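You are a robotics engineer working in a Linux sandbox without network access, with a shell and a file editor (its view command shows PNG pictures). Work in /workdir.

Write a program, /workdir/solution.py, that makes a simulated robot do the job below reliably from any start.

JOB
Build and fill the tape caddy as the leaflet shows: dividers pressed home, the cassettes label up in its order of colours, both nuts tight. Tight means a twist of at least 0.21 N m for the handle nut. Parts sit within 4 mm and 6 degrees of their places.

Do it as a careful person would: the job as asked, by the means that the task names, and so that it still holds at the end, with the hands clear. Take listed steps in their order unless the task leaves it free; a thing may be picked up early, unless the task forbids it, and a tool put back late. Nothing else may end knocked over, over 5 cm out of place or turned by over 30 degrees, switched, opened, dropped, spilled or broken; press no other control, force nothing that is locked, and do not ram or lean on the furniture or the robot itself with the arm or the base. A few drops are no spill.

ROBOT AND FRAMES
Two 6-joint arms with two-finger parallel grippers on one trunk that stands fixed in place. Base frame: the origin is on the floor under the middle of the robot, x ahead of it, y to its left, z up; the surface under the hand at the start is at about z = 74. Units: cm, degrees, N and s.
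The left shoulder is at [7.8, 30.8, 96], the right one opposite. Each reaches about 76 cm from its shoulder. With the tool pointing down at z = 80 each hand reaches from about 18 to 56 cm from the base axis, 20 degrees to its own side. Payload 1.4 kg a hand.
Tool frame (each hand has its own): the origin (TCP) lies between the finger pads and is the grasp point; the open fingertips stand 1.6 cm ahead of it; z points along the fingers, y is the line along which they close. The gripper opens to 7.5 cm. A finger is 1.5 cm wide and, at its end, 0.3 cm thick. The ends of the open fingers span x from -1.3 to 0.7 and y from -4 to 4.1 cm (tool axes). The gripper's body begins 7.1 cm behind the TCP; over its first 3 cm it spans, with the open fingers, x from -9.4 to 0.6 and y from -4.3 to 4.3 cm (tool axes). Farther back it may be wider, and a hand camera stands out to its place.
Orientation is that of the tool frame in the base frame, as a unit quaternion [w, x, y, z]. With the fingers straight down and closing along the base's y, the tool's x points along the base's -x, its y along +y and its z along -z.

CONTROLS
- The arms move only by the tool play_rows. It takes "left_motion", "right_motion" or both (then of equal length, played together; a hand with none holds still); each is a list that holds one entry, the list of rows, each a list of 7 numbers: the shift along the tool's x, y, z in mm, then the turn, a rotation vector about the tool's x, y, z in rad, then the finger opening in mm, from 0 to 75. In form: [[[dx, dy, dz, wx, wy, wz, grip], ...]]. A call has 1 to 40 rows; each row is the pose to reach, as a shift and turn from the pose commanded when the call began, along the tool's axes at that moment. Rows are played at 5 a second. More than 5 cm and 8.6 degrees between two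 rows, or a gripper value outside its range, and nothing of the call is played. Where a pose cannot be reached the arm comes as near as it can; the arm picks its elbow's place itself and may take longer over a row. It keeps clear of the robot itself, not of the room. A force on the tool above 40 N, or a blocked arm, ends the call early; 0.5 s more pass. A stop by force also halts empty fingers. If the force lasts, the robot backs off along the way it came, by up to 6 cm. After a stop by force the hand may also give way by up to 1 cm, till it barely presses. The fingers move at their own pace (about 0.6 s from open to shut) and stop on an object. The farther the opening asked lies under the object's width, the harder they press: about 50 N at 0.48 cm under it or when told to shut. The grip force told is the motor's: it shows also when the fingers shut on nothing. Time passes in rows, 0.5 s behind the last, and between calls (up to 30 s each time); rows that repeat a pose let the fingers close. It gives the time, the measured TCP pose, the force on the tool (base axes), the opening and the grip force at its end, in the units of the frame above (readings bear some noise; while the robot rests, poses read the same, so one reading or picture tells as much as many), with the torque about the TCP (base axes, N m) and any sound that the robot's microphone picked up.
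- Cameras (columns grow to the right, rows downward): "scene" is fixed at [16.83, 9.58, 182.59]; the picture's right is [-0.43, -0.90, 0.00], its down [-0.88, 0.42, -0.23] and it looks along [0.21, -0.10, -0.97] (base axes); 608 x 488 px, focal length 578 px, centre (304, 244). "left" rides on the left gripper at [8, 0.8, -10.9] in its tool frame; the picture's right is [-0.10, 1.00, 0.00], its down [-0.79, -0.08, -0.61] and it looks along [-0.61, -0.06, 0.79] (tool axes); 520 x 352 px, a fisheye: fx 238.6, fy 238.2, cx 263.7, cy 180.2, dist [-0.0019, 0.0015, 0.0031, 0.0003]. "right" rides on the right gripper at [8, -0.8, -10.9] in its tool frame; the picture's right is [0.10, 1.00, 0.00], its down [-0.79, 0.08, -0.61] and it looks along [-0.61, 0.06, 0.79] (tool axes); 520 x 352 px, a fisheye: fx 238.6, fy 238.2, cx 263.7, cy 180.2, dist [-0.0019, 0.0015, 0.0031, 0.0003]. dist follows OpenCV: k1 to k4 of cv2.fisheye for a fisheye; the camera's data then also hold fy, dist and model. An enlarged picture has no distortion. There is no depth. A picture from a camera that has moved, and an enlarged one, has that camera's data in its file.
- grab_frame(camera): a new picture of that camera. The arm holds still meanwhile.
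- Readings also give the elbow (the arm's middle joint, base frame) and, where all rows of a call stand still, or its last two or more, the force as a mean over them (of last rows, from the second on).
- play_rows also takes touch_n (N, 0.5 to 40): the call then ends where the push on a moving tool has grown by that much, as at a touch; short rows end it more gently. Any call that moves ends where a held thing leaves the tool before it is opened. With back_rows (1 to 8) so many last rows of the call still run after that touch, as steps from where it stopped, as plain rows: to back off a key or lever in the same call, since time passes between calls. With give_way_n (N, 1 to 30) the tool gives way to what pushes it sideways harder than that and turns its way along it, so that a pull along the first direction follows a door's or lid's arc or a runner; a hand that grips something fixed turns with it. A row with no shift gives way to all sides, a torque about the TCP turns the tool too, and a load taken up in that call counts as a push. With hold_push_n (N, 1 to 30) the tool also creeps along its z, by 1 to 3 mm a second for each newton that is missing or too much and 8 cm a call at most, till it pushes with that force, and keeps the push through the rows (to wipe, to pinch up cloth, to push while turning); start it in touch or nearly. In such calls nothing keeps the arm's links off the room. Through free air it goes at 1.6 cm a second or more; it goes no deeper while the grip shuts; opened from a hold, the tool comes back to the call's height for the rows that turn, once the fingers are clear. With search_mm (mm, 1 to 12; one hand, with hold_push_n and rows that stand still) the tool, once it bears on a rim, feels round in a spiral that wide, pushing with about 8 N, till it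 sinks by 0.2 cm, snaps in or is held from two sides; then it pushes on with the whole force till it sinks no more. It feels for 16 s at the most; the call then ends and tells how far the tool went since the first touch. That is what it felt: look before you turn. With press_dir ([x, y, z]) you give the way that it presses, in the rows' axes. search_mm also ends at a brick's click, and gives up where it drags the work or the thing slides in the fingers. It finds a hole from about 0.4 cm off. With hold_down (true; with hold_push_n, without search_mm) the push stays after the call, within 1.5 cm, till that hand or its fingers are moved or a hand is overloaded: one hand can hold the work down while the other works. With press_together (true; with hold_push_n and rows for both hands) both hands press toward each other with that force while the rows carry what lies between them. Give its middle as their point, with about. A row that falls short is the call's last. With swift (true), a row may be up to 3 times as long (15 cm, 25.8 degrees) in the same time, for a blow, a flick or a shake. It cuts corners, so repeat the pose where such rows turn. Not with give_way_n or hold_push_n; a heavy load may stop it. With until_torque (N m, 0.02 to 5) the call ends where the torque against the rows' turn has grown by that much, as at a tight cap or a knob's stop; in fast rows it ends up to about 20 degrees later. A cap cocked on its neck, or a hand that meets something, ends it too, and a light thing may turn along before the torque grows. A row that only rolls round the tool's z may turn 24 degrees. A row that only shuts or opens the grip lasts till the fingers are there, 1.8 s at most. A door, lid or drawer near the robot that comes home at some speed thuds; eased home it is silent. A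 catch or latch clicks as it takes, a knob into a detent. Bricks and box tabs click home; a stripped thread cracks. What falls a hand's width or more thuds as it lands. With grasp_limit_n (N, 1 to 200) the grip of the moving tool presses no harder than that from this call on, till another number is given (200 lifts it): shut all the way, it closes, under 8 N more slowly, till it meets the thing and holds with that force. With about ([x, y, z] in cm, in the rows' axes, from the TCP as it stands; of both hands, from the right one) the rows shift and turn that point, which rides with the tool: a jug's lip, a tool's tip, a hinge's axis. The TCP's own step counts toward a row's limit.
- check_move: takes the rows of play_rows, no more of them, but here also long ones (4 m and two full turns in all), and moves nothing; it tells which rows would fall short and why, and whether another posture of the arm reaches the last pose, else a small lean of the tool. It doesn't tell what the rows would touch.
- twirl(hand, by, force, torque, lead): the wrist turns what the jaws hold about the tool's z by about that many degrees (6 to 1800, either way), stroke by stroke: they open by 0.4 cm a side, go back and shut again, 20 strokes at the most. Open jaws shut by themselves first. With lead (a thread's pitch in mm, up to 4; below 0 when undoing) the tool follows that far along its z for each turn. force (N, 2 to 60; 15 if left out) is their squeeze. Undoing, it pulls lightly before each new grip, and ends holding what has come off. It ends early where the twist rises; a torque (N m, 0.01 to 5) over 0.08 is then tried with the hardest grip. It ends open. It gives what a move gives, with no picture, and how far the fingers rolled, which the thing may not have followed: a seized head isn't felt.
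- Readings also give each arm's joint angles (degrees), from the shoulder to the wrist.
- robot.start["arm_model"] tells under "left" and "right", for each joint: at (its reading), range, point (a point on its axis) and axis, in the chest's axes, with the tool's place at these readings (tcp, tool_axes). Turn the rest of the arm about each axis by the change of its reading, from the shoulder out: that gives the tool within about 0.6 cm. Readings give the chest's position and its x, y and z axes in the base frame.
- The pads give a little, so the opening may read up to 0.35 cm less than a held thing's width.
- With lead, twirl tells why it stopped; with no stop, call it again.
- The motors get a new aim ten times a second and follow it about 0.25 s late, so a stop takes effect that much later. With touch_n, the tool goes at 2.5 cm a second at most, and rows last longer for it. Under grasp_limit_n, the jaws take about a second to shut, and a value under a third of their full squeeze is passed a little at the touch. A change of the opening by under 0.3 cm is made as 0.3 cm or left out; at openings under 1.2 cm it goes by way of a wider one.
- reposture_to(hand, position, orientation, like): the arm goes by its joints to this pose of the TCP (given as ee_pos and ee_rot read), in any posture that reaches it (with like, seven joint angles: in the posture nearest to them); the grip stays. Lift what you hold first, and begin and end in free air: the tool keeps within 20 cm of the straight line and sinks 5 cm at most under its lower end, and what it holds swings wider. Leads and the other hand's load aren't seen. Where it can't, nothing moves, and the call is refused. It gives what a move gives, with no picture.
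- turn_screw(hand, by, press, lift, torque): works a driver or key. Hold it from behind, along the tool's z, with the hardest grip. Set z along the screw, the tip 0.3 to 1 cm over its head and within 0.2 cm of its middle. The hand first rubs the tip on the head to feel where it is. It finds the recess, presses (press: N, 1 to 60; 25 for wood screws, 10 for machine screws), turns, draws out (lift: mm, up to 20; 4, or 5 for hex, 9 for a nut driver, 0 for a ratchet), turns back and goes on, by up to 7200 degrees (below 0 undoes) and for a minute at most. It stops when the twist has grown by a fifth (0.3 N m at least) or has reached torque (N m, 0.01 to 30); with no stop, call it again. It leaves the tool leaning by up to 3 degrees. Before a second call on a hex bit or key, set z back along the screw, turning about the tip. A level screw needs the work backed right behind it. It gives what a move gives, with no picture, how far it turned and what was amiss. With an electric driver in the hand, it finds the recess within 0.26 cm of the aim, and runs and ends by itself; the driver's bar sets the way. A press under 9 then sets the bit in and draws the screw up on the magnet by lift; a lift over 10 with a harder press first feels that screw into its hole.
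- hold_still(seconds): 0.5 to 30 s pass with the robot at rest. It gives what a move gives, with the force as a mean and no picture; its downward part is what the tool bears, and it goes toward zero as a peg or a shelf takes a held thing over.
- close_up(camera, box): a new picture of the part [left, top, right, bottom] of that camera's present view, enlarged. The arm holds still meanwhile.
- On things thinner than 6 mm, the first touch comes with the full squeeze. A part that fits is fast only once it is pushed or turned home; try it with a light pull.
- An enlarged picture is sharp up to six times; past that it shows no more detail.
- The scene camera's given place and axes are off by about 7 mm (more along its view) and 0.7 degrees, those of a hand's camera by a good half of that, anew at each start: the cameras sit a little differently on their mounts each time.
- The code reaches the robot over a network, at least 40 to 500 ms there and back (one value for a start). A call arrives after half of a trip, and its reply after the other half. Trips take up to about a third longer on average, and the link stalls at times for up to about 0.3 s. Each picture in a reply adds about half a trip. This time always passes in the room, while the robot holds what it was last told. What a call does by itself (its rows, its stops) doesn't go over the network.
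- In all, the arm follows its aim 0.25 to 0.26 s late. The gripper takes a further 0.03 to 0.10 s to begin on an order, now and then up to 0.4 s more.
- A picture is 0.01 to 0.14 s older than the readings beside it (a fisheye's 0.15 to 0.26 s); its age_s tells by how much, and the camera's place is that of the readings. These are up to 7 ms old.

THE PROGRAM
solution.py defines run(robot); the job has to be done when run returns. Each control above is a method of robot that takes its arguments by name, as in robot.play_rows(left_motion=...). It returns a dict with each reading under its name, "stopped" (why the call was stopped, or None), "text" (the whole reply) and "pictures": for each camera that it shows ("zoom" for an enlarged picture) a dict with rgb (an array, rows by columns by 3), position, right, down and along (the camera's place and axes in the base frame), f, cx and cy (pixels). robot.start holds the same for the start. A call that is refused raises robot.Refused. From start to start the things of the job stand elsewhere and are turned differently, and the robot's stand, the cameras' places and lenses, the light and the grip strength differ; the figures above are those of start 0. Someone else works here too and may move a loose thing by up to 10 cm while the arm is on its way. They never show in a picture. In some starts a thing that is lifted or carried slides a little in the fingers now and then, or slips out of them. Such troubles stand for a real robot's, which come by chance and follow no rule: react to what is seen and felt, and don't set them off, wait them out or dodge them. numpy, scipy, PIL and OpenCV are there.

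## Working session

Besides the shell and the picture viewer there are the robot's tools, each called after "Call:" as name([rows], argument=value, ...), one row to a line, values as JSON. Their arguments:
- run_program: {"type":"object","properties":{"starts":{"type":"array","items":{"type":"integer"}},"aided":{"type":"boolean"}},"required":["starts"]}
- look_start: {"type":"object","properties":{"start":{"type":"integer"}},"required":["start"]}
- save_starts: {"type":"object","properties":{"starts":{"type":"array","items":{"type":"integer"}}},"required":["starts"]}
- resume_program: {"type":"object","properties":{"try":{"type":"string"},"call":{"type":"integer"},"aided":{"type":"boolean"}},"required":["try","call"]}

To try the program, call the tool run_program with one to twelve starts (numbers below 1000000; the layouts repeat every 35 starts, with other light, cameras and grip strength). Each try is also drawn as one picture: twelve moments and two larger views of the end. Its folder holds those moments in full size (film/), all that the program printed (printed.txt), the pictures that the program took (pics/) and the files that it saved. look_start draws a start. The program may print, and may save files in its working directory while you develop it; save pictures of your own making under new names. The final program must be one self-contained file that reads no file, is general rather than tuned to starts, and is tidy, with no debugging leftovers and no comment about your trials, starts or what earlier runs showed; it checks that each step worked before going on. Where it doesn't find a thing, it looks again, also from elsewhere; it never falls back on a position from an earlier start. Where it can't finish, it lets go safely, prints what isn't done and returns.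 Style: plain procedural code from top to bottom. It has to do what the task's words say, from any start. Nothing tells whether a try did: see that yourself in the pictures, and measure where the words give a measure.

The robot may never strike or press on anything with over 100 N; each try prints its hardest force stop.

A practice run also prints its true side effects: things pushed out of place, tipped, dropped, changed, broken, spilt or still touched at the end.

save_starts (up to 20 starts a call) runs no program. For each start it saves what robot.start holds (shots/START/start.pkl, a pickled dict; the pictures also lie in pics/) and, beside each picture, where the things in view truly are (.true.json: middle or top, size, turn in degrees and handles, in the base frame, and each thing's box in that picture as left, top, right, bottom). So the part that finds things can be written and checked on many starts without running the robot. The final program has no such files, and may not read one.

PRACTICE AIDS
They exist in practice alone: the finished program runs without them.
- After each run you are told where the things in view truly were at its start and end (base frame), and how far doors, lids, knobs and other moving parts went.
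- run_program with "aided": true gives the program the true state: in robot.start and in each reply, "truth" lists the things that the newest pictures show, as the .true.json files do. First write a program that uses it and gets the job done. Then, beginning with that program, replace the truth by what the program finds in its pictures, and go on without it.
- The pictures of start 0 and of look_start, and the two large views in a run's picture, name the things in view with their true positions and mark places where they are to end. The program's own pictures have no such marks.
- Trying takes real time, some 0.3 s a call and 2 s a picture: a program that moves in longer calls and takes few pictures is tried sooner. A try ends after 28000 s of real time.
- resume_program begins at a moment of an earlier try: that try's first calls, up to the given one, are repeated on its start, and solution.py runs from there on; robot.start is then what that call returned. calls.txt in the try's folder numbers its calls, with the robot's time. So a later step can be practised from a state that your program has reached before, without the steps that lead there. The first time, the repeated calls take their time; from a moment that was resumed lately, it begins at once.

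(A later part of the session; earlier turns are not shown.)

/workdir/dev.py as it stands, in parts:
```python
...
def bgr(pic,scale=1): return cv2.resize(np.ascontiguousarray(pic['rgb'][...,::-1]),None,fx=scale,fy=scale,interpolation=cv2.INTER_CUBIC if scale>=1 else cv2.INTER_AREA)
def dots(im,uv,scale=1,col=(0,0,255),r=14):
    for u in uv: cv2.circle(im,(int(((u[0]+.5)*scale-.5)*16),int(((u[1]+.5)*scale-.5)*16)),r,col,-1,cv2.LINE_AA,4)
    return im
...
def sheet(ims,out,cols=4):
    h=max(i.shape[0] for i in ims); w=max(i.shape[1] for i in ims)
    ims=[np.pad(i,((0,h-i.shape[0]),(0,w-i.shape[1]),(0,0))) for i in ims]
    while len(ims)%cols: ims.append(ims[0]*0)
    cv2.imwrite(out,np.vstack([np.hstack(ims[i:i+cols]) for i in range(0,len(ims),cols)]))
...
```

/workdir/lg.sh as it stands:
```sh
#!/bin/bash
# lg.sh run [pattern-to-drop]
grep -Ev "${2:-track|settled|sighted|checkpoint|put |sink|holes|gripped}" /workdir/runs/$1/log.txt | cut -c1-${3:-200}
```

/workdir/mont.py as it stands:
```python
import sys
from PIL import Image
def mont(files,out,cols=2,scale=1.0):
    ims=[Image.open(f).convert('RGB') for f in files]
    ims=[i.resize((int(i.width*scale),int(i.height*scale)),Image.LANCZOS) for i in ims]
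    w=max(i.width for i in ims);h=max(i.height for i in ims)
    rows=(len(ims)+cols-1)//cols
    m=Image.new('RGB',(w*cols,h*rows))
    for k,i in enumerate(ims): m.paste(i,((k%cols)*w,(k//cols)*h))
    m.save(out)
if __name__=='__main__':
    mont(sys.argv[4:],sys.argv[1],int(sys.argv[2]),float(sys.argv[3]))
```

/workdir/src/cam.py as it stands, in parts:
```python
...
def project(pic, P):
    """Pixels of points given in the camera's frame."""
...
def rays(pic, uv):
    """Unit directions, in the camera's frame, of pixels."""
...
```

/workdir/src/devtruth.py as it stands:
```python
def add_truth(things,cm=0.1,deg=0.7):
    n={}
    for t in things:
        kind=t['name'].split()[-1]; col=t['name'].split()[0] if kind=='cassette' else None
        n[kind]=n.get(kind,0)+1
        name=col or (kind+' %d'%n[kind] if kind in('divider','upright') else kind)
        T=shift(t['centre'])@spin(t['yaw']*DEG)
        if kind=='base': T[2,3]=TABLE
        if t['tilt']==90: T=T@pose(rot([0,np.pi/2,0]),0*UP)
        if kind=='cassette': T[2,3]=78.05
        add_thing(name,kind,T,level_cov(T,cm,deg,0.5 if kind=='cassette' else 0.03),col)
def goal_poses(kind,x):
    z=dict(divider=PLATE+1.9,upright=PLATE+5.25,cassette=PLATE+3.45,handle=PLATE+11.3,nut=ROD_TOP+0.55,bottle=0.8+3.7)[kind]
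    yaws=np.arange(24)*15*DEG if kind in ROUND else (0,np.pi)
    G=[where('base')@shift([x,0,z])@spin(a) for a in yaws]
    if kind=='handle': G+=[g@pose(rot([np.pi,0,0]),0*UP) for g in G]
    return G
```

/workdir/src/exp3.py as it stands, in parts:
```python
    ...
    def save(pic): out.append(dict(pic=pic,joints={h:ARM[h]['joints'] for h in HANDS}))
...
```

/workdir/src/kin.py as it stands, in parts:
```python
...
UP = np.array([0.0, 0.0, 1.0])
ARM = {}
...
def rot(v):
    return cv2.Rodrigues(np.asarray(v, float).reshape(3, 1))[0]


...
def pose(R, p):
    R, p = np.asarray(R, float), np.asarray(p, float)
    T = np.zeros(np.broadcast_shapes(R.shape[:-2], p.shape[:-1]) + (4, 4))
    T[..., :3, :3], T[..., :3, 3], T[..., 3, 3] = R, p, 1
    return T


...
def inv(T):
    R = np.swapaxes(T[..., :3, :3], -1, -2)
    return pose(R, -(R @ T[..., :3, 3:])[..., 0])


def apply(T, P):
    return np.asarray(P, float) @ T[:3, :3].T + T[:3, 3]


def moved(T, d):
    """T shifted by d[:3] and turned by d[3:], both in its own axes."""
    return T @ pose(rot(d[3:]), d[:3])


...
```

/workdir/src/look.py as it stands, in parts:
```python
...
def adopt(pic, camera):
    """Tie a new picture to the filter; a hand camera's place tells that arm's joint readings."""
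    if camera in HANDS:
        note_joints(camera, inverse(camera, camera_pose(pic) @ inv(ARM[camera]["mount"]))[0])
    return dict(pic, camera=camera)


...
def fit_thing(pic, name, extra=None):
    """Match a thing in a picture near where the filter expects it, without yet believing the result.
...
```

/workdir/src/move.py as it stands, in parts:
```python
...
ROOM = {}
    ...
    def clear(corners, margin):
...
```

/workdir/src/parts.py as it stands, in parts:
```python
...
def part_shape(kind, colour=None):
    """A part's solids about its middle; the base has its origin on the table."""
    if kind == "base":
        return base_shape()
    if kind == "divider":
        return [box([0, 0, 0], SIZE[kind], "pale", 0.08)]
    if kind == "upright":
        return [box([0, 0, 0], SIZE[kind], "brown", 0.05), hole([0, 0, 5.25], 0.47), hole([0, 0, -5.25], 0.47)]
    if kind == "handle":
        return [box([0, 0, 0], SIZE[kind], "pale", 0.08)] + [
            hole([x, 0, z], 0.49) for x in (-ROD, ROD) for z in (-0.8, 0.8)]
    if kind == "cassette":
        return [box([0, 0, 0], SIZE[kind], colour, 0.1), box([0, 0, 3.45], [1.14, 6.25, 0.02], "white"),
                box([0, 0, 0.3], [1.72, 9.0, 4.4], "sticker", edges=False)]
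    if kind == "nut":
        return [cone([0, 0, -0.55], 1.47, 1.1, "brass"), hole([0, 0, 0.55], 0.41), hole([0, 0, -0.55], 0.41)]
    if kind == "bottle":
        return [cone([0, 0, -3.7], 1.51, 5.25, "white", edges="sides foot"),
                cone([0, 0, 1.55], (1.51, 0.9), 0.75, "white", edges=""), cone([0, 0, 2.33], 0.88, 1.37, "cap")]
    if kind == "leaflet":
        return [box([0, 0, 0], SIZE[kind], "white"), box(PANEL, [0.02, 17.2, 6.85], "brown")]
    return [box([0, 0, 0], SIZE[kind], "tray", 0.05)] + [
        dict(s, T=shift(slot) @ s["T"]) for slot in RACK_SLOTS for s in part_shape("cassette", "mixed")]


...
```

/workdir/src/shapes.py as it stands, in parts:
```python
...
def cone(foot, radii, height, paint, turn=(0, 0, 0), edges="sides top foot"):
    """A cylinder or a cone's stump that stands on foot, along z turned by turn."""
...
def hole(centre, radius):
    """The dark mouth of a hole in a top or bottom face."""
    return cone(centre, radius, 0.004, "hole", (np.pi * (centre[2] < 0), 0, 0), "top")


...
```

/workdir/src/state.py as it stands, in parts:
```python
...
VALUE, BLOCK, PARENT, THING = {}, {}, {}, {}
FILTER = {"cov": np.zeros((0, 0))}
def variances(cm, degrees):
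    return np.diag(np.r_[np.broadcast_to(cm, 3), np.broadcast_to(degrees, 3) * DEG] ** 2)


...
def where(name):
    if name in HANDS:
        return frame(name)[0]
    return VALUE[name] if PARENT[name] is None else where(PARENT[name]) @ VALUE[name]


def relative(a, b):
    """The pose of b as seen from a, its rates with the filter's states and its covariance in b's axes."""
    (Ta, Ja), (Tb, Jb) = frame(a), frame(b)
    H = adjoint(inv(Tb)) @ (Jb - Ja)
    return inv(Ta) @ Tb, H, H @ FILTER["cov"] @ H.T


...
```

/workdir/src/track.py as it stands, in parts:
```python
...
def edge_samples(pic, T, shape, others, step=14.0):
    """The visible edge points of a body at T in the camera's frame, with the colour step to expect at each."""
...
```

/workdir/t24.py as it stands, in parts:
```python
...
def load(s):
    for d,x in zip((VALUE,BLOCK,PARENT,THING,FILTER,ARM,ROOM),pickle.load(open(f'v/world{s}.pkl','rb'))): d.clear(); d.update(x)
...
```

Call:
resume_program(try="019_start0", call=1102)

```text
start 0: the program ran to its end; ended at 1697 s after 52 calls; force stops 0; side effects: tc nut2 is still touched; picture: runs/020_start0/film.png
truly, at the start (base frame, cm): caddy base middle [45.0, -1.0, 81.7], turned -90.0 degrees; caddy upright middle [44.5, -25.1, 79.2], turned -116.0 degrees; caddy upright middle [44.5, -33.1, 79.2], turned -112.0 degrees; caddy handle middle [32.9, -5.9, 74.8], turned 80.0 degrees; head cleaner bottle middle [31.7, -24.2, 77.7], turned -170.0 degrees; green cassette middle [36.6, 28.6, 78.0], turned -83.0 degrees; red cassette middle [35.3, 38.4, 78.0], turned -83.0 degrees; blue cassette middle [37.4, 22.0, 78.0], turned -83.0 degrees; yellow cassette middle [36.1, 31.8, 78.0], turned -83.0 degrees; purple cassette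 middle [34.9, 41.6, 78.0], turned -83.0 degrees; orange cassette middle [37.0, 25.3, 78.0], turned -83.0 degrees; black cassette middle [35.7, 35.1, 78.0], turned -83.0 degrees; tape divider middle [38.0, -24.4, 74.7], turned 0.0 degrees; tape divider middle [54.5, -38.0, 74.7], turned 166.0 degrees; tape divider middle [31.2, -31.5, 74.7], turned -102.0 degrees; tape divider middle [57.1, 4.8, 74.7], turned 44.0 degrees
truly, at the end (base frame, cm): caddy base middle [45.4, -1.1, 82.0], turned -89.0 degrees; caddy upright middle [45.6, -10.7, 81.3], turned -89.0 degrees; caddy upright middle [45.2, 13.4, 81.7], turned -89.0 degrees; caddy handle middle [45.4, 1.2, 87.6], turned 91.0 degrees; head cleaner bottle middle [31.7, -24.2, 77.7], turned -170.0 degrees; green cassette middle [45.1, 11.5, 79.9], turned -89.0 degrees; red cassette middle [45.1, 8.0, 79.9], turned -89.0 degrees; blue cassette middle [45.3, 4.8, 79.8], turned -89.0 degrees; yellow cassette middle [45.2, 1.4, 79.7], turned -89.0 degrees; purple cassette middle [45.3, -2.0, 79.7], turned -89.0 degrees; orange cassette middle [45.3, -5.2, 79.6], turned -89.0 degrees; black cassette middle [45.4, -8.6, 79.6], turned -89.0 degrees; tape divider middle [45.2, 9.8, 78.3], turned -88.0 degrees; tape divider middle [45.3, 6.4, 78.3], turned -89.0 degrees; tape divider middle [45.3, 3.1, 78.2], turned -89.0 degrees; tape divider middle [45.4, -0.3, 78.2], turned 91.0 degrees
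```

```bash
cd /workdir && ./lg.sh 020_start0 'checkpoint|holes' 220; ls runs/020_start0; python mont.py v/m.jpg 4 0.75 $(ls runs/020_start0/o*.jpg | tail -16)
```

```text
[1104 1637s 2] track left nut 1 share 0.958 24 surprise 6.05 [-0.29 -0.03 -0.06 -0.02  0.33  0.02] 
[1106 1639s 2] track left nut 1 share 0.657 67 surprise 9.75 [-0.16 -0.15 -0.01 -0.02  0.21 -0.13] 
[1107 1641s 2] settled 1 0.136 [ 2.7 -0.5  0.7]
[1111 1645s 2] track left nut 1 share 0.573 82 surprise 2.22 [-0.02 -0.05 -0.02  0.01  0.03 -0.02] 
[1111 1645s 2] settled 0 0.0987 [-0.2  0.   0.8]
[1112 1647s 2] gripped nut 1 2.88 2.92
[1114 1649s 2] track left nut 1 share 0.754 57 surprise 8.45 [-0.1   0.01  0.17 -0.1  -1.76  0.01] WIDE
[1114 1649s 2] pick True
[1116 1653s 2] track left nut 1 share 0.719 57 surprise 0.0513 [-0.01  0.    0.02 -0.07  0.28  0.  ] 
[1116 1653s 2] True True
[1117 1653s 2] track left base share 0.921 114 surprise 4.14 [-0.07  0.24  0.    0.19 -0.01  0.21] 
[1118 1653s 2] track left base share 0.684 19 surprise 1.46 [ 0.02 -0.01 -0.02 -0.02 -0.06 -0.02] 
[1118 1653s 2] track left nut 1 share 0.68 50 surprise 0.0971 [ 0.   -0.   -0.01 -0.04  0.1  -0.  ] 
[1118 1653s 2] sighted left doubt 0.070 [-0.13 -0.24  1.67 -0.46  0.87 -0.65]
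[1119 1656s 2] settled 1 0.0502 [ 2.3 -1.  -0.6]
[1121 1657s 2] track left base share 0.898 118 surprise 3.64 [-0.04  0.14 -0.01  0.15  0.03  0.06] 
[1122 1657s 3] track left base share 0.875 16 surprise 2.04 [ 0.03 -0.01 -0.02 -0.03 -0.04  0.02] 
[1122 1657s 3] track left nut 1 share 0.765 51 surprise 0.0177 [-0.   -0.    0.01 -0.03 -0.05  0.  ] 
[1122 1657s 3] sighted left doubt 0.062 [-0.07  0.01  0.63  0.09  0.02  0.06]
[1123 1657s 3] track scene base share 0.886 35 surprise 2.11 [ 0.01  0.02 -0.02 -0.01  0.01 -0.09] 
[1123 1657s 3] sighted scene doubt 0.062 [-0.09  0.01  0.63  0.09 -0.02  0.06]
[1125 1665s 3] track right base share 0.886 44 surprise 0.947 [ 0.03 -0.13 -0.07 -0.19 -0.03 -0.06] 
[1126 1665s 3] track right base share 0.714 14 surprise 0.814 [-0.02  0.01  0.02  0.07 -0.    0.09] 
[1126 1665s 3] track right nut 1 share 0.619 21 surprise 16.8 [-0.24 -0.01  0.23  0.08  1.61  0.13] 
[1126 1665s 3] sighted right doubt 0.031 [-0.28  0.01  0.84  0.05  1.67  0.15]
[1131 1671s 3] settled 5 0.0183 [ 1.8 -0.1 -0.8]
[1132 1671s 3] track right base share 0.953 43 surprise 0.254 [ 0.01 -0.   -0.   -0.01 -0.   -0.05] 
[1133 1671s 3] track right nut 1 share 0.684 19 surprise 0.953 [-0.06 -0.01  0.02  0.19 -0.07  0.  ] 
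[1133 1671s 3] sighted right doubt 0.045 [-0.07  0.01  0.32  0.11 -0.05  0.18]
[1134 1673s 3] sink F [ 1.9 -0.6  0. ] M [ 0.   -0.04  0.  ] lag -0.09 gap 2.88 [-0.24  0.33  0.52  0.12 -0.2   0.19]
[1135 1674s 3] sink F [ 0.6 -0.9 -0.2] M [-0.01  0.02  0.01] lag -0.10 gap 2.88 [ 0.15  0.17 -1.56  0.03 -0.35  0.18]
[1136 1676s 3] sink F [ 2.1 -0.8  4.8] M [-0.02  0.05  0.03] lag 0.06 gap 2.88 [ 0.14  0.27 -1.96  0.03 -0.35  0.18]
[1137 1676s 3] track right base share 0.929 42 surprise 0.0888 [ 0.   -0.   -0.    0.01 -0.01 -0.02] 
[1138 1676s 3] track right nut 1 share 0.667 18 surprise 1.43 [-0.    0.    0.05  0.03  0.11  0.  ] 
[1138 1676s 3] sighted right doubt 0.047 [ 0.01  0.03 -0.17  0.05 -0.32  0.18]
[1139 1678s 3] turn F [-2.2  0.3 -0.1] M [-0.03 -0.05  0.02] lag 0.07 gap 2.88 [  0.54  -0.72  -1.7    0.11  -0.08 -19.13]
[1140 1680s 3] turn F [-1.   0.5  1.7] M [-0.1   0.07  0.03] lag 0.06 gap 2.88 [  0.56  -1.13  -1.84   0.14  -0.29 -39.18]
[1141 1682s 4] turn F [-2.1  0.3  1.2] M [-0.09 -0.03  0.07] lag 0.04 gap 2.88 [  0.72  -1.28  -2.02  -0.04  -0.64 -59.  ]
[1142 1684s 4] turn F [ 0.9 -0.7  3.9] M [0.02 0.15 0.03] lag 0.04 gap 2.88 [  0.53  -1.55  -2.09  -0.07  -0.56 -78.85]
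[1143 1685s 4] turn F [ 0.4 -0.3  0.9] M [0.07 0.09 0.07] lag 0.01 gap 2.88 [  0.16  -0.25  -2.4   -0.29  -0.79 -98.81]
[1144 1687s 4] turn F [-1.   1.1 -0.2] M [-0.06  0.03  0.05] lag -0.01 gap 2.88 [  -0.32   -0.38   -2.54   -0.09   -0.59 -118.51]
[1145 1687s 4] track right base share 0.93 43 surprise 0.177 [ 0.01 -0.02 -0.01 -0.01 -0.02 -0.01] 
[1146 1687s 4] track right nut 1 share 0.714 21 surprise 3.56 [-0.05 -0.01  0.09 -0.18  0.24  0.05] 
[1146 1687s 4] sighted right doubt 0.075 [  -0.01    0.02   -0.2     0.01   -0.45 -118.45]
[1147 1689s 4] pull F [-3.3  0.4 -3.5] M [-0.08 -0.09  0.09] lag -0.21 gap 2.88 [  -0.23    0.4    -1.56   -0.17   -0.32 -118.32]
[1148 1690s 4] pull F [-3.   1.5 -7.4] M [ 0.01 -0.02  0.05] lag -0.41 gap 2.86 [  -0.08    0.56   -1.11   -0.19   -0.19 -118.33]
[1149 1692s 4] pull F [-4.1  2.2 -9.7] M [-0.08  0.    0.05] lag -0.50 gap 2.86 [  -0.33   -0.26    0.4    -0.43   -0.25 -118.86]
[1150 1693s 4] pull F [ -2.5   1.3 -10.8] M [0.   0.01 0.04] lag -0.61 gap 2.86 [  -0.24   -0.88    1.68   -0.71   -0.29 -118.98]
[1151 1695s 4] pull F [ -2.5  -0.2 -10.6] M [0.05 0.06 0.06] lag -0.61 gap 2.86 [   0.21   -1.62    4.09   -0.85   -0.29 -118.88]
[1152 1696s 4] pull F [ -1.8  -0.8 -10.7] M [0.07 0.04 0.05] lag -0.76 gap 2.86 [   0.12   -2.1     5.08   -0.82   -0.57 -118.97]
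[1153 1696s 4] track right base share 0.894 47 surprise 1.26 [ 0.03 -0.04 -0.04 -0.03 -0.06 -0.  ] 
[1154 1696s 4] track right nut 1 share 0.72 25 surprise 3.73 [ 0.01  0.05 -0.09  0.09 -0.14 -0.07] 
[1154 1696s 4] sighted right doubt 0.075 [   0.04   -0.23    0.47   -0.86   -0.65 -119.  ]
calls.txt
film
film.png
log.txt
o1104.jpg
o1106.jpg
o1111.jpg
o1114.jpg
o1116.jpg
o1117.jpg
o1118.jpg
o1121.jpg
o1122.jpg
o1123.jpg
o1125.jpg
o1126.jpg
o1132.jpg
o1133.jpg
o1137.jpg
o1138.jpg
o1145.jpg
o1146.jpg
o1153.jpg
o1154.jpg
pics
printed.txt
rec.pkl
seat.pkl
solution.py
state1114.pkl
state1133.pkl
state1138.pkl
state1146.pkl
```

View /workdir/v/m.jpg

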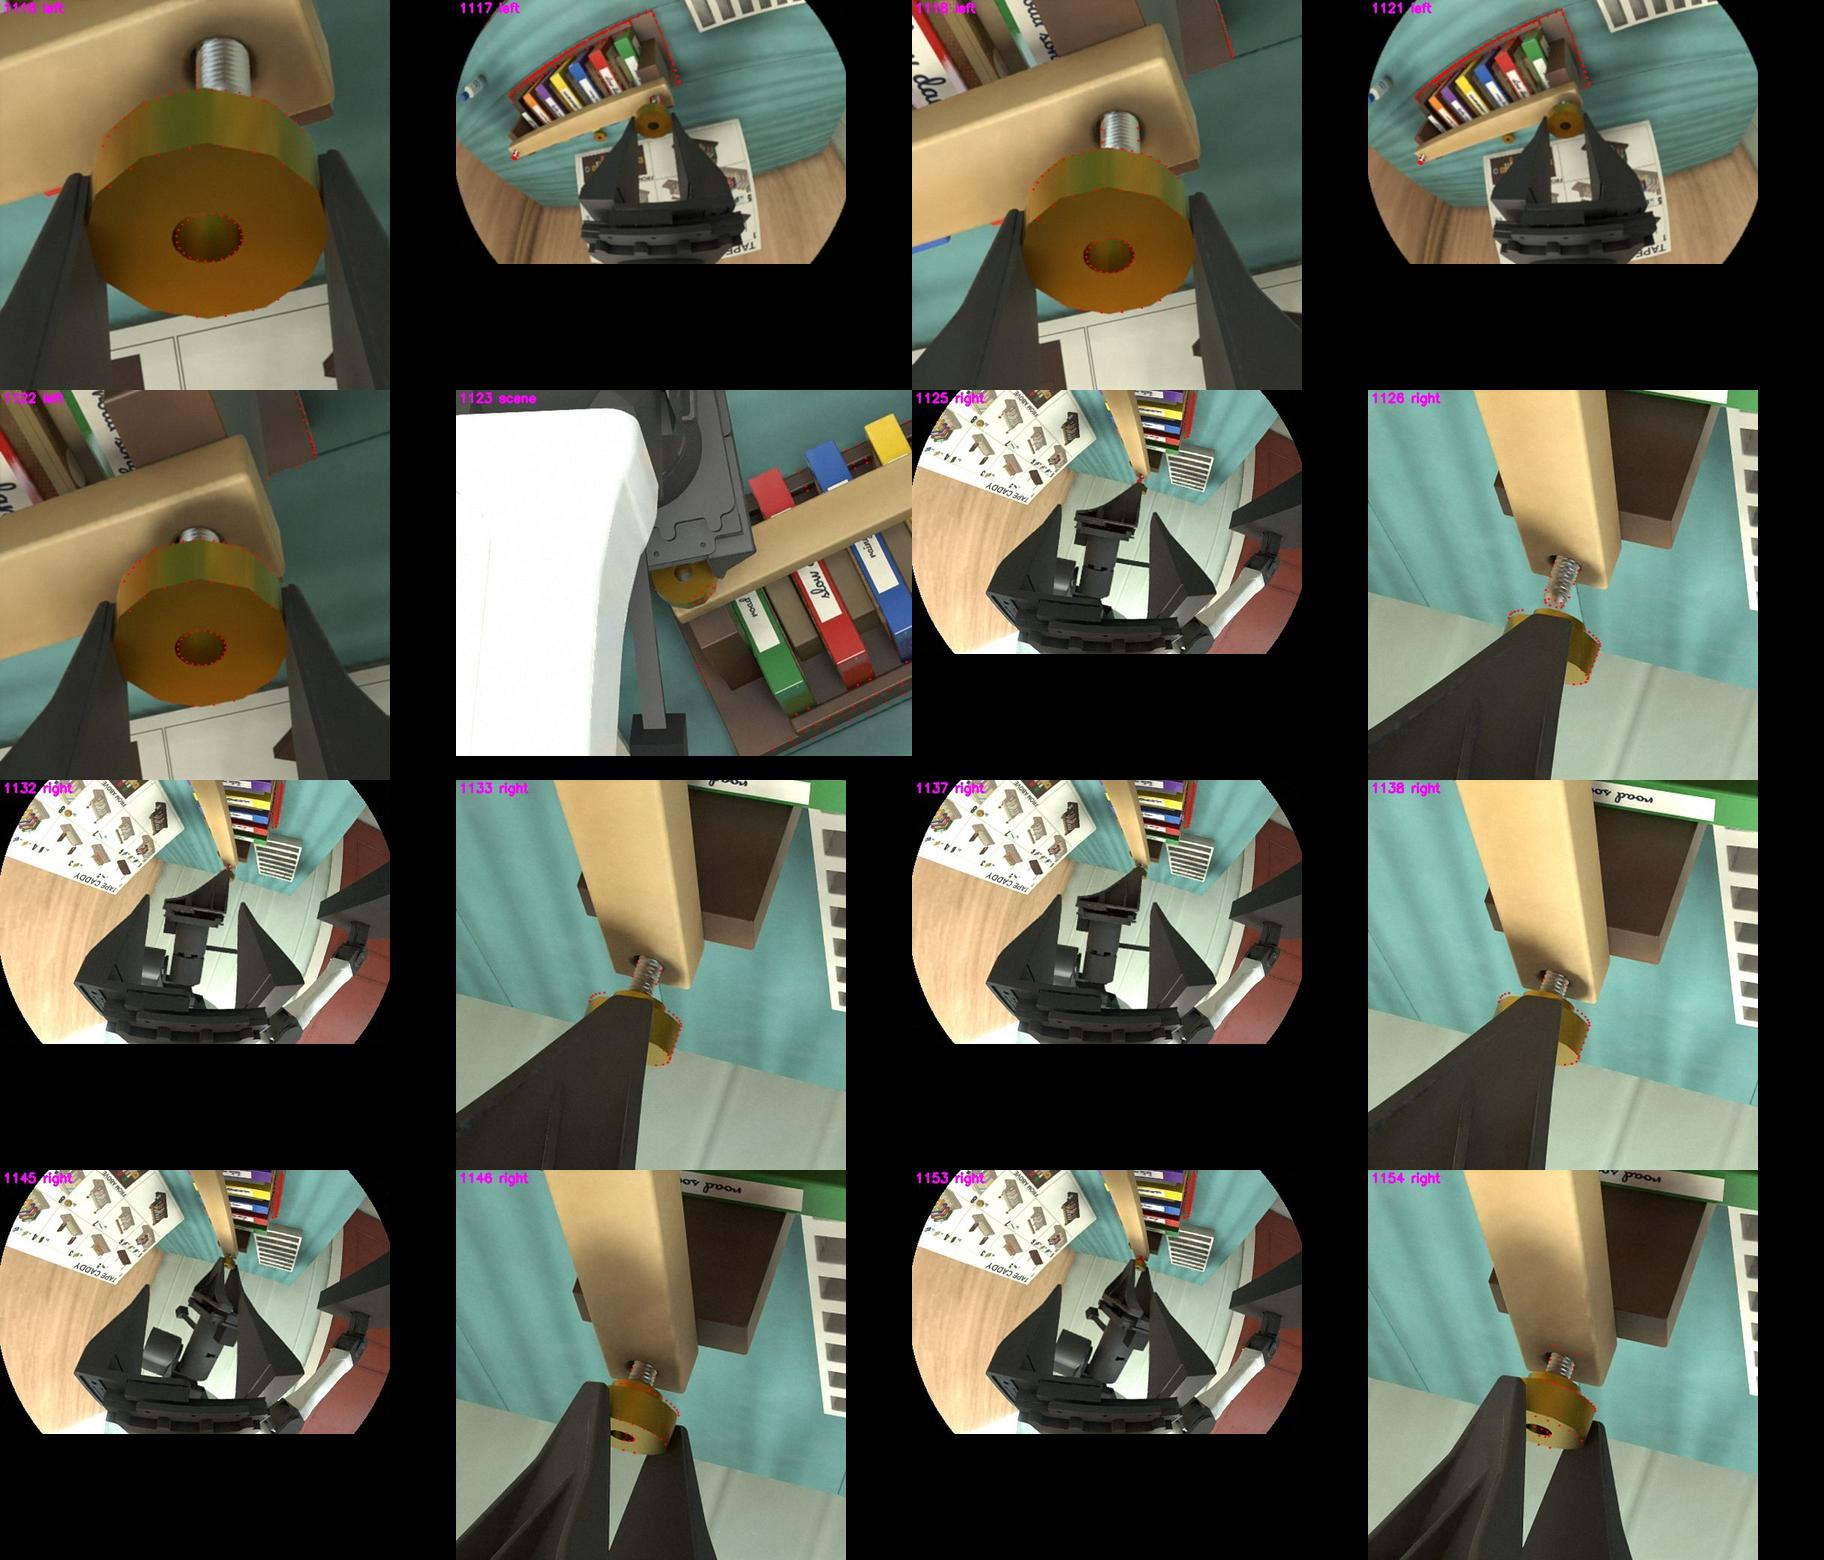

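```bash
cd /workdir && ls runs/020_start0/pics | grep png | tr '\n' ' '; python - <<'E'
from PIL import Image
import glob
fs=sorted(glob.glob('/workdir/runs/020_start0/pics/*zoom.png'))
print(fs)
ims=[Image.open(f).convert('RGB') for f in fs]
sel=[ims[1],ims[2],ims[-5].crop((130,180,390,440)),ims[-2].crop((130,180,390,440)),ims[-1].crop((130,180,390,440)),ims[5]]
m=Image.new('RGB',(1560,1040))
for k,i in enumerate(sel): m.paste(i.resize((520,520),Image.LANCZOS),((k%3)*520,(k//3)*520))
m.save('/workdir/v/m.jpg',quality=90)
E
```

```text
1172_zoom.png 1175_zoom.png 1177_zoom.png 1182_zoom.png 1185_zoom.png 1187_zoom.png 1188_left.png 1189_zoom.png 1192_left.png 1193_zoom.png 1194_zoom.png 1196_right.png 1197_zoom.png 1203_right.png 1204_zoom.png 1208_right.png 1209_zoom.png 1216_right.png 1217_zoom.png 1224_right.png 1225_zoom.png ['/workdir/runs/020_start0/pics/1172_zoom.png', '/workdir/runs/020_start0/pics/1175_zoom.png', '/workdir/runs/020_start0/pics/1177_zoom.png', '/workdir/runs/020_start0/pics/1182_zoom.png', '/workdir/runs/020_start0/pics/1185_zoom.png', '/workdir/runs/020_start0/pics/1187_zoom.png', '/workdir/runs/020_start0/pics/1189_zoom.png', '/workdir/runs/020_start0/pics/1193_zoom.png', '/workdir/runs/020_start0/pics/1194_zoom.png', '/workdir/runs/020_start0/pics/1197_zoom.png', '/workdir/runs/020_start0/pics/1204_zoom.png', '/workdir/runs/020_start0/pics/1209_zoom.png', '/workdir/runs/020_start0/pics/1217_zoom.png', '/workdir/runs/020_start0/pics/1225_zoom.png']
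```

View /workdir/v/m.jpg

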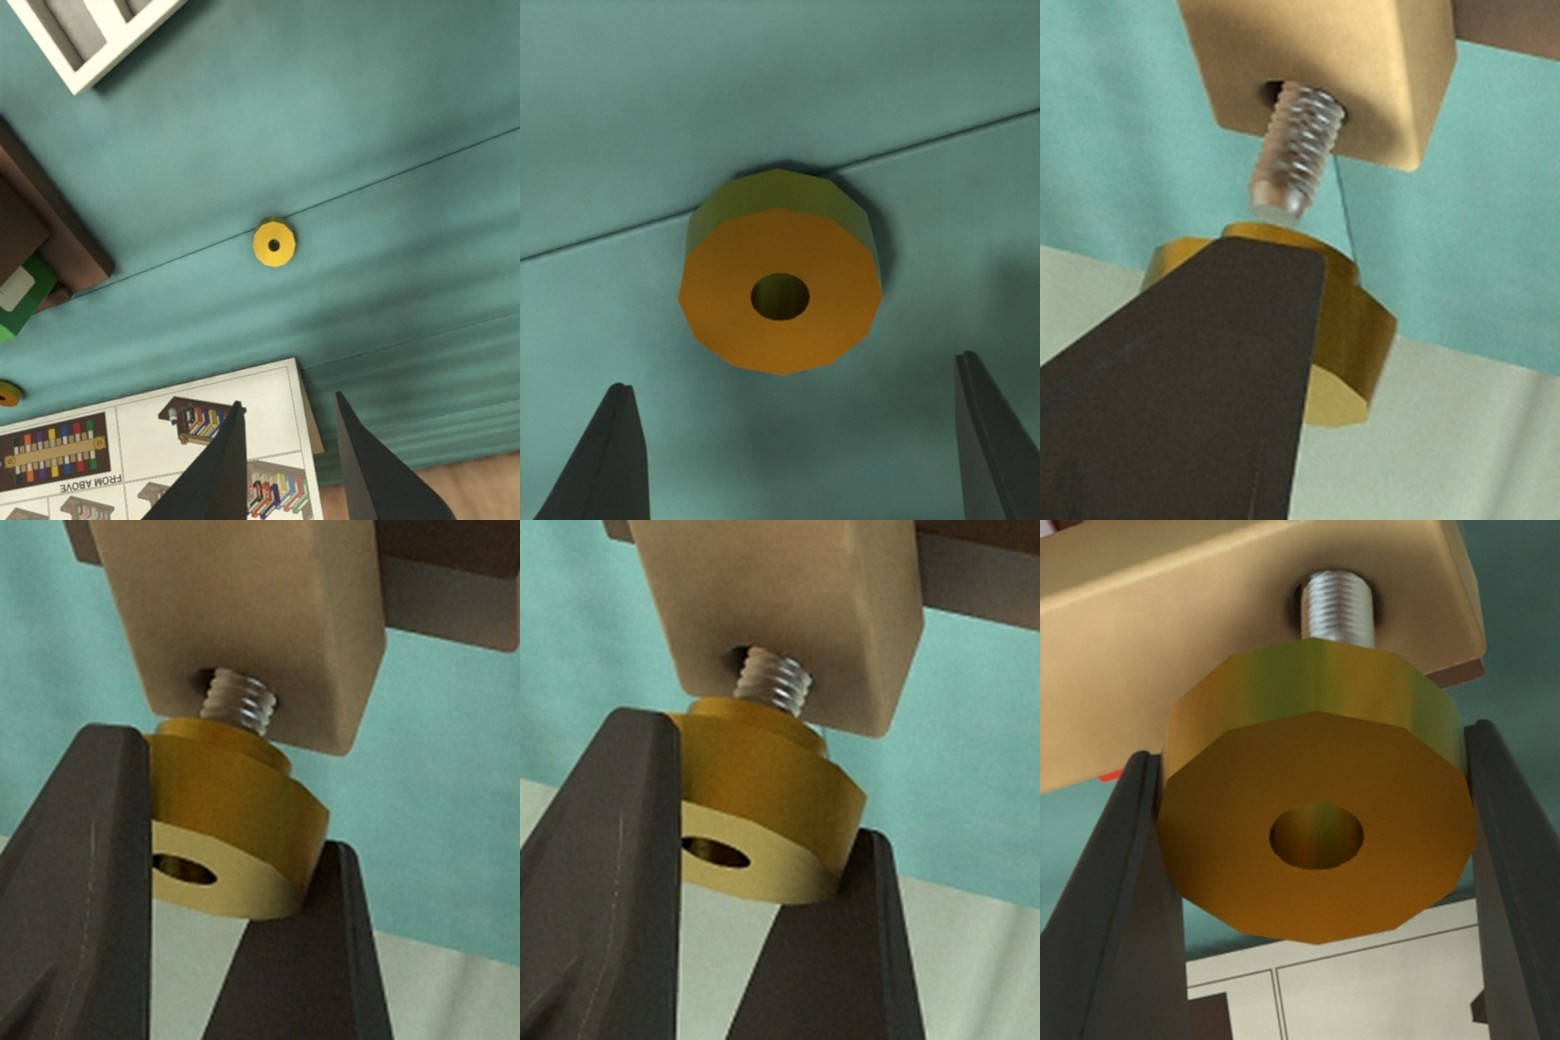

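```bash
cd /workdir && cat >> dev.py <<'E'
STATE=lambda:(VALUE,BLOCK,PARENT,THING,FILTER,ARM,ROOM)
def restore(path):
    for d,s in zip(STATE(),pickle.load(open(path,'rb'))): d.clear(); d.update(s)
def load_pic(path):
    j=json.load(open(path[:-4]+'.json')); j['rgb']=cv2.imread(path)[...,::-1].copy(); return j
E
cat runs/020_start0/pics/1177_zoom.json; cat > t41.py <<'E'
exec(open('/workdir/dev.py').read())
from scipy.optimize import least_squares
R='/workdir/runs/020_start0/'
# manual vertices of the 12-gon on the table, picture 1177 (montage offset 520,0)
restore(R+'state1114.pkl')
def cam(f,c):
    p=load_pic(R+'pics/'+f); p=adopt(p,c); return p,where(c+' camera')
p,C=cam('1177_zoom.png','left')
im=bgr(p,2); cv2.imwrite('v/a.png',im[280:800,280:800])
p2=load_pic(R+'pics/1217_zoom.png'); p3=load_pic(R+'pics/1197_zoom.png')
sheet([cv2.resize(im[280:800,280:800],(780,780)),bgr(p2,4)[4*230:4*425,4*130:4*325],bgr(p3,4)[4*230:4*425,4*150:4*345]],'v/a.png',3)
print(C)
E
python t41.py
```

```text
{"position": [44.93, 31.08, 88.67], "right": [0.2956, 0.9549, -0.0292], "down": [0.679, -0.1885, 0.7095], "along": [0.672, -0.2296, -0.7041], "f": 1069.3, "cx": 276.0, "cy": 493.2, "age_s": 0.186}[[ 0.302  0.641  0.706 45.616]
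 [ 0.953 -0.219 -0.208 31.264]
 [ 0.021  0.735 -0.677 88.268]
 [ 0.     0.     0.     1.   ]]
```

View /workdir/v/a.png

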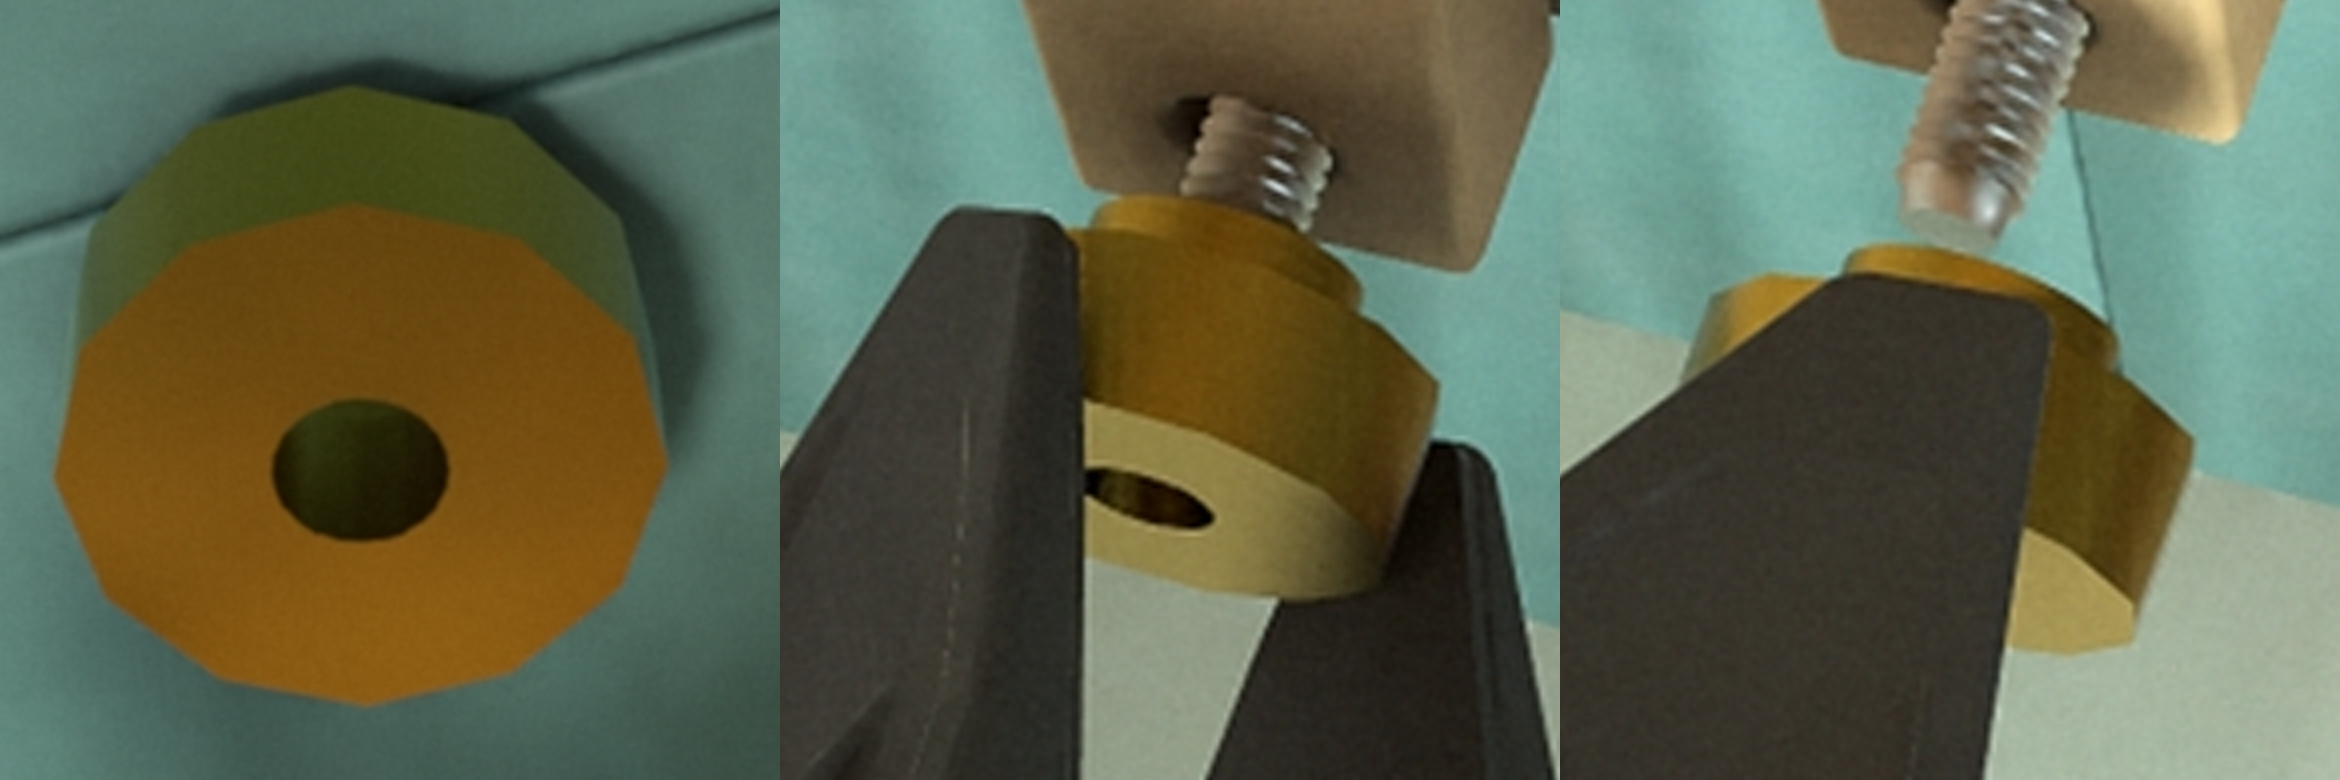

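```bash
cd /workdir && cat > t41.py <<'E'
exec(open('/workdir/dev.py').read())
from scipy.optimize import least_squares
R='/workdir/runs/020_start0/'
restore(R+'state1114.pkl')
def cam(f,c):
    p=load_pic(R+'pics/'+f); p=adopt(p,c); return p,where(c+' camera')
p,C=cam('1177_zoom.png','left')
top=np.array([(352,204),(517,238),(631,332),(667,463),(622,588),(513,671),(367,707),(222,679),(106,600),(54,476),(82,348),(193,247)])/3+140-0.33
bot={0:(351,86),1:(511,121),2:(621,214),11:(199,128),10:(91,228)}
hole_=np.array([(273,470),(449,470),(361,398),(361,543)])/3+140-.33
def res(x,Rr):
    a=x[3]-np.arange(12)*np.pi/6
    T=inv(C)@pose(rot([x[5],x[6],0]),x[:3])
    V=np.column_stack([Rr*np.cos(a),Rr*np.sin(a),0*a])
    r=[(project(p,apply(T,V))-top).ravel()]
    r+=[project(p,apply(T,V[k]-x[4]*UP))-(np.array(v)/3+140-.33) for k,v in bot.items()]
    return np.concatenate(r)
for Rr in (1.45,1.5,1.55):
    s=least_squares(res,[55.2,28.4,75.2,np.pi,0.9,0,0],args=(Rr,)); print(Rr,s.x,np.sqrt(np.mean(s.fun**2)))
    T=inv(C)@pose(rot([s.x[5],s.x[6],0]),s.x[:3]); o=inv(T)[:3,3]; d=rays(p,hole_)@inv(T)[:3,:3].T; print(np.linalg.norm((o-d*(o[2]/d[:,2:]))[:,:2],axis=1))
# observer view
restore(R+'state1146.pkl'); p,C=cam('1217_zoom.png','right')
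print(relative('base','nut 1')[0][:3,3])
for k,(zt,hh,rc,hc) in enumerate([(0,1.0,1.0,0.4),(0,1.0,0.9,0.3)]):
  THING['nut 1']['shape']=[cone([0,0,0.55-hh],1.48,hh,'brass'),cone([0,0,0.55-hh-hc],rc,hc,'brass',edges='sides foot'),hole([0,0,0.55],0.41)]
  f=fit_thing(p,'nut 1',variances(0.2,1)); print(f['share'],f['change']); T=moved(relative('right camera','nut 1')[0],f['change'])
  m=edge_samples(p,T,THING['nut 1']['shape'],[],5.); im=dots(bgr(p,4),project(p,apply(T,m['X'])),4,r=25)[4*230:4*425,4*130:4*325]
  cv2.imwrite('v/g%d.png'%k,im)
E
python t41.py; python mont.py v/m.jpg 2 0.9 v/g0.png v/g1.png
```

```text
1.45 [54.461 28.505 75.962  2.849  0.978  0.001 -0.004] 0.5334731198840541
[0.416 0.415 0.418 0.423]
1.5 [54.766 28.41  75.537  2.849  1.012  0.001 -0.004] 0.5334731198840458
[0.431 0.429 0.432 0.438]
1.55 [55.071 28.315 75.113  2.849  1.045  0.001 -0.004] 0.5334731198840484
[0.445 0.443 0.447 0.452]
[-14.447  -0.009  15.756]
0.8 [-0.022 -0.014 -0.    -0.005  0.003  0.   ]
0.8461538461538461 [ 0.002 -0.002  0.008 -0.007  0.003  0.   ]
```

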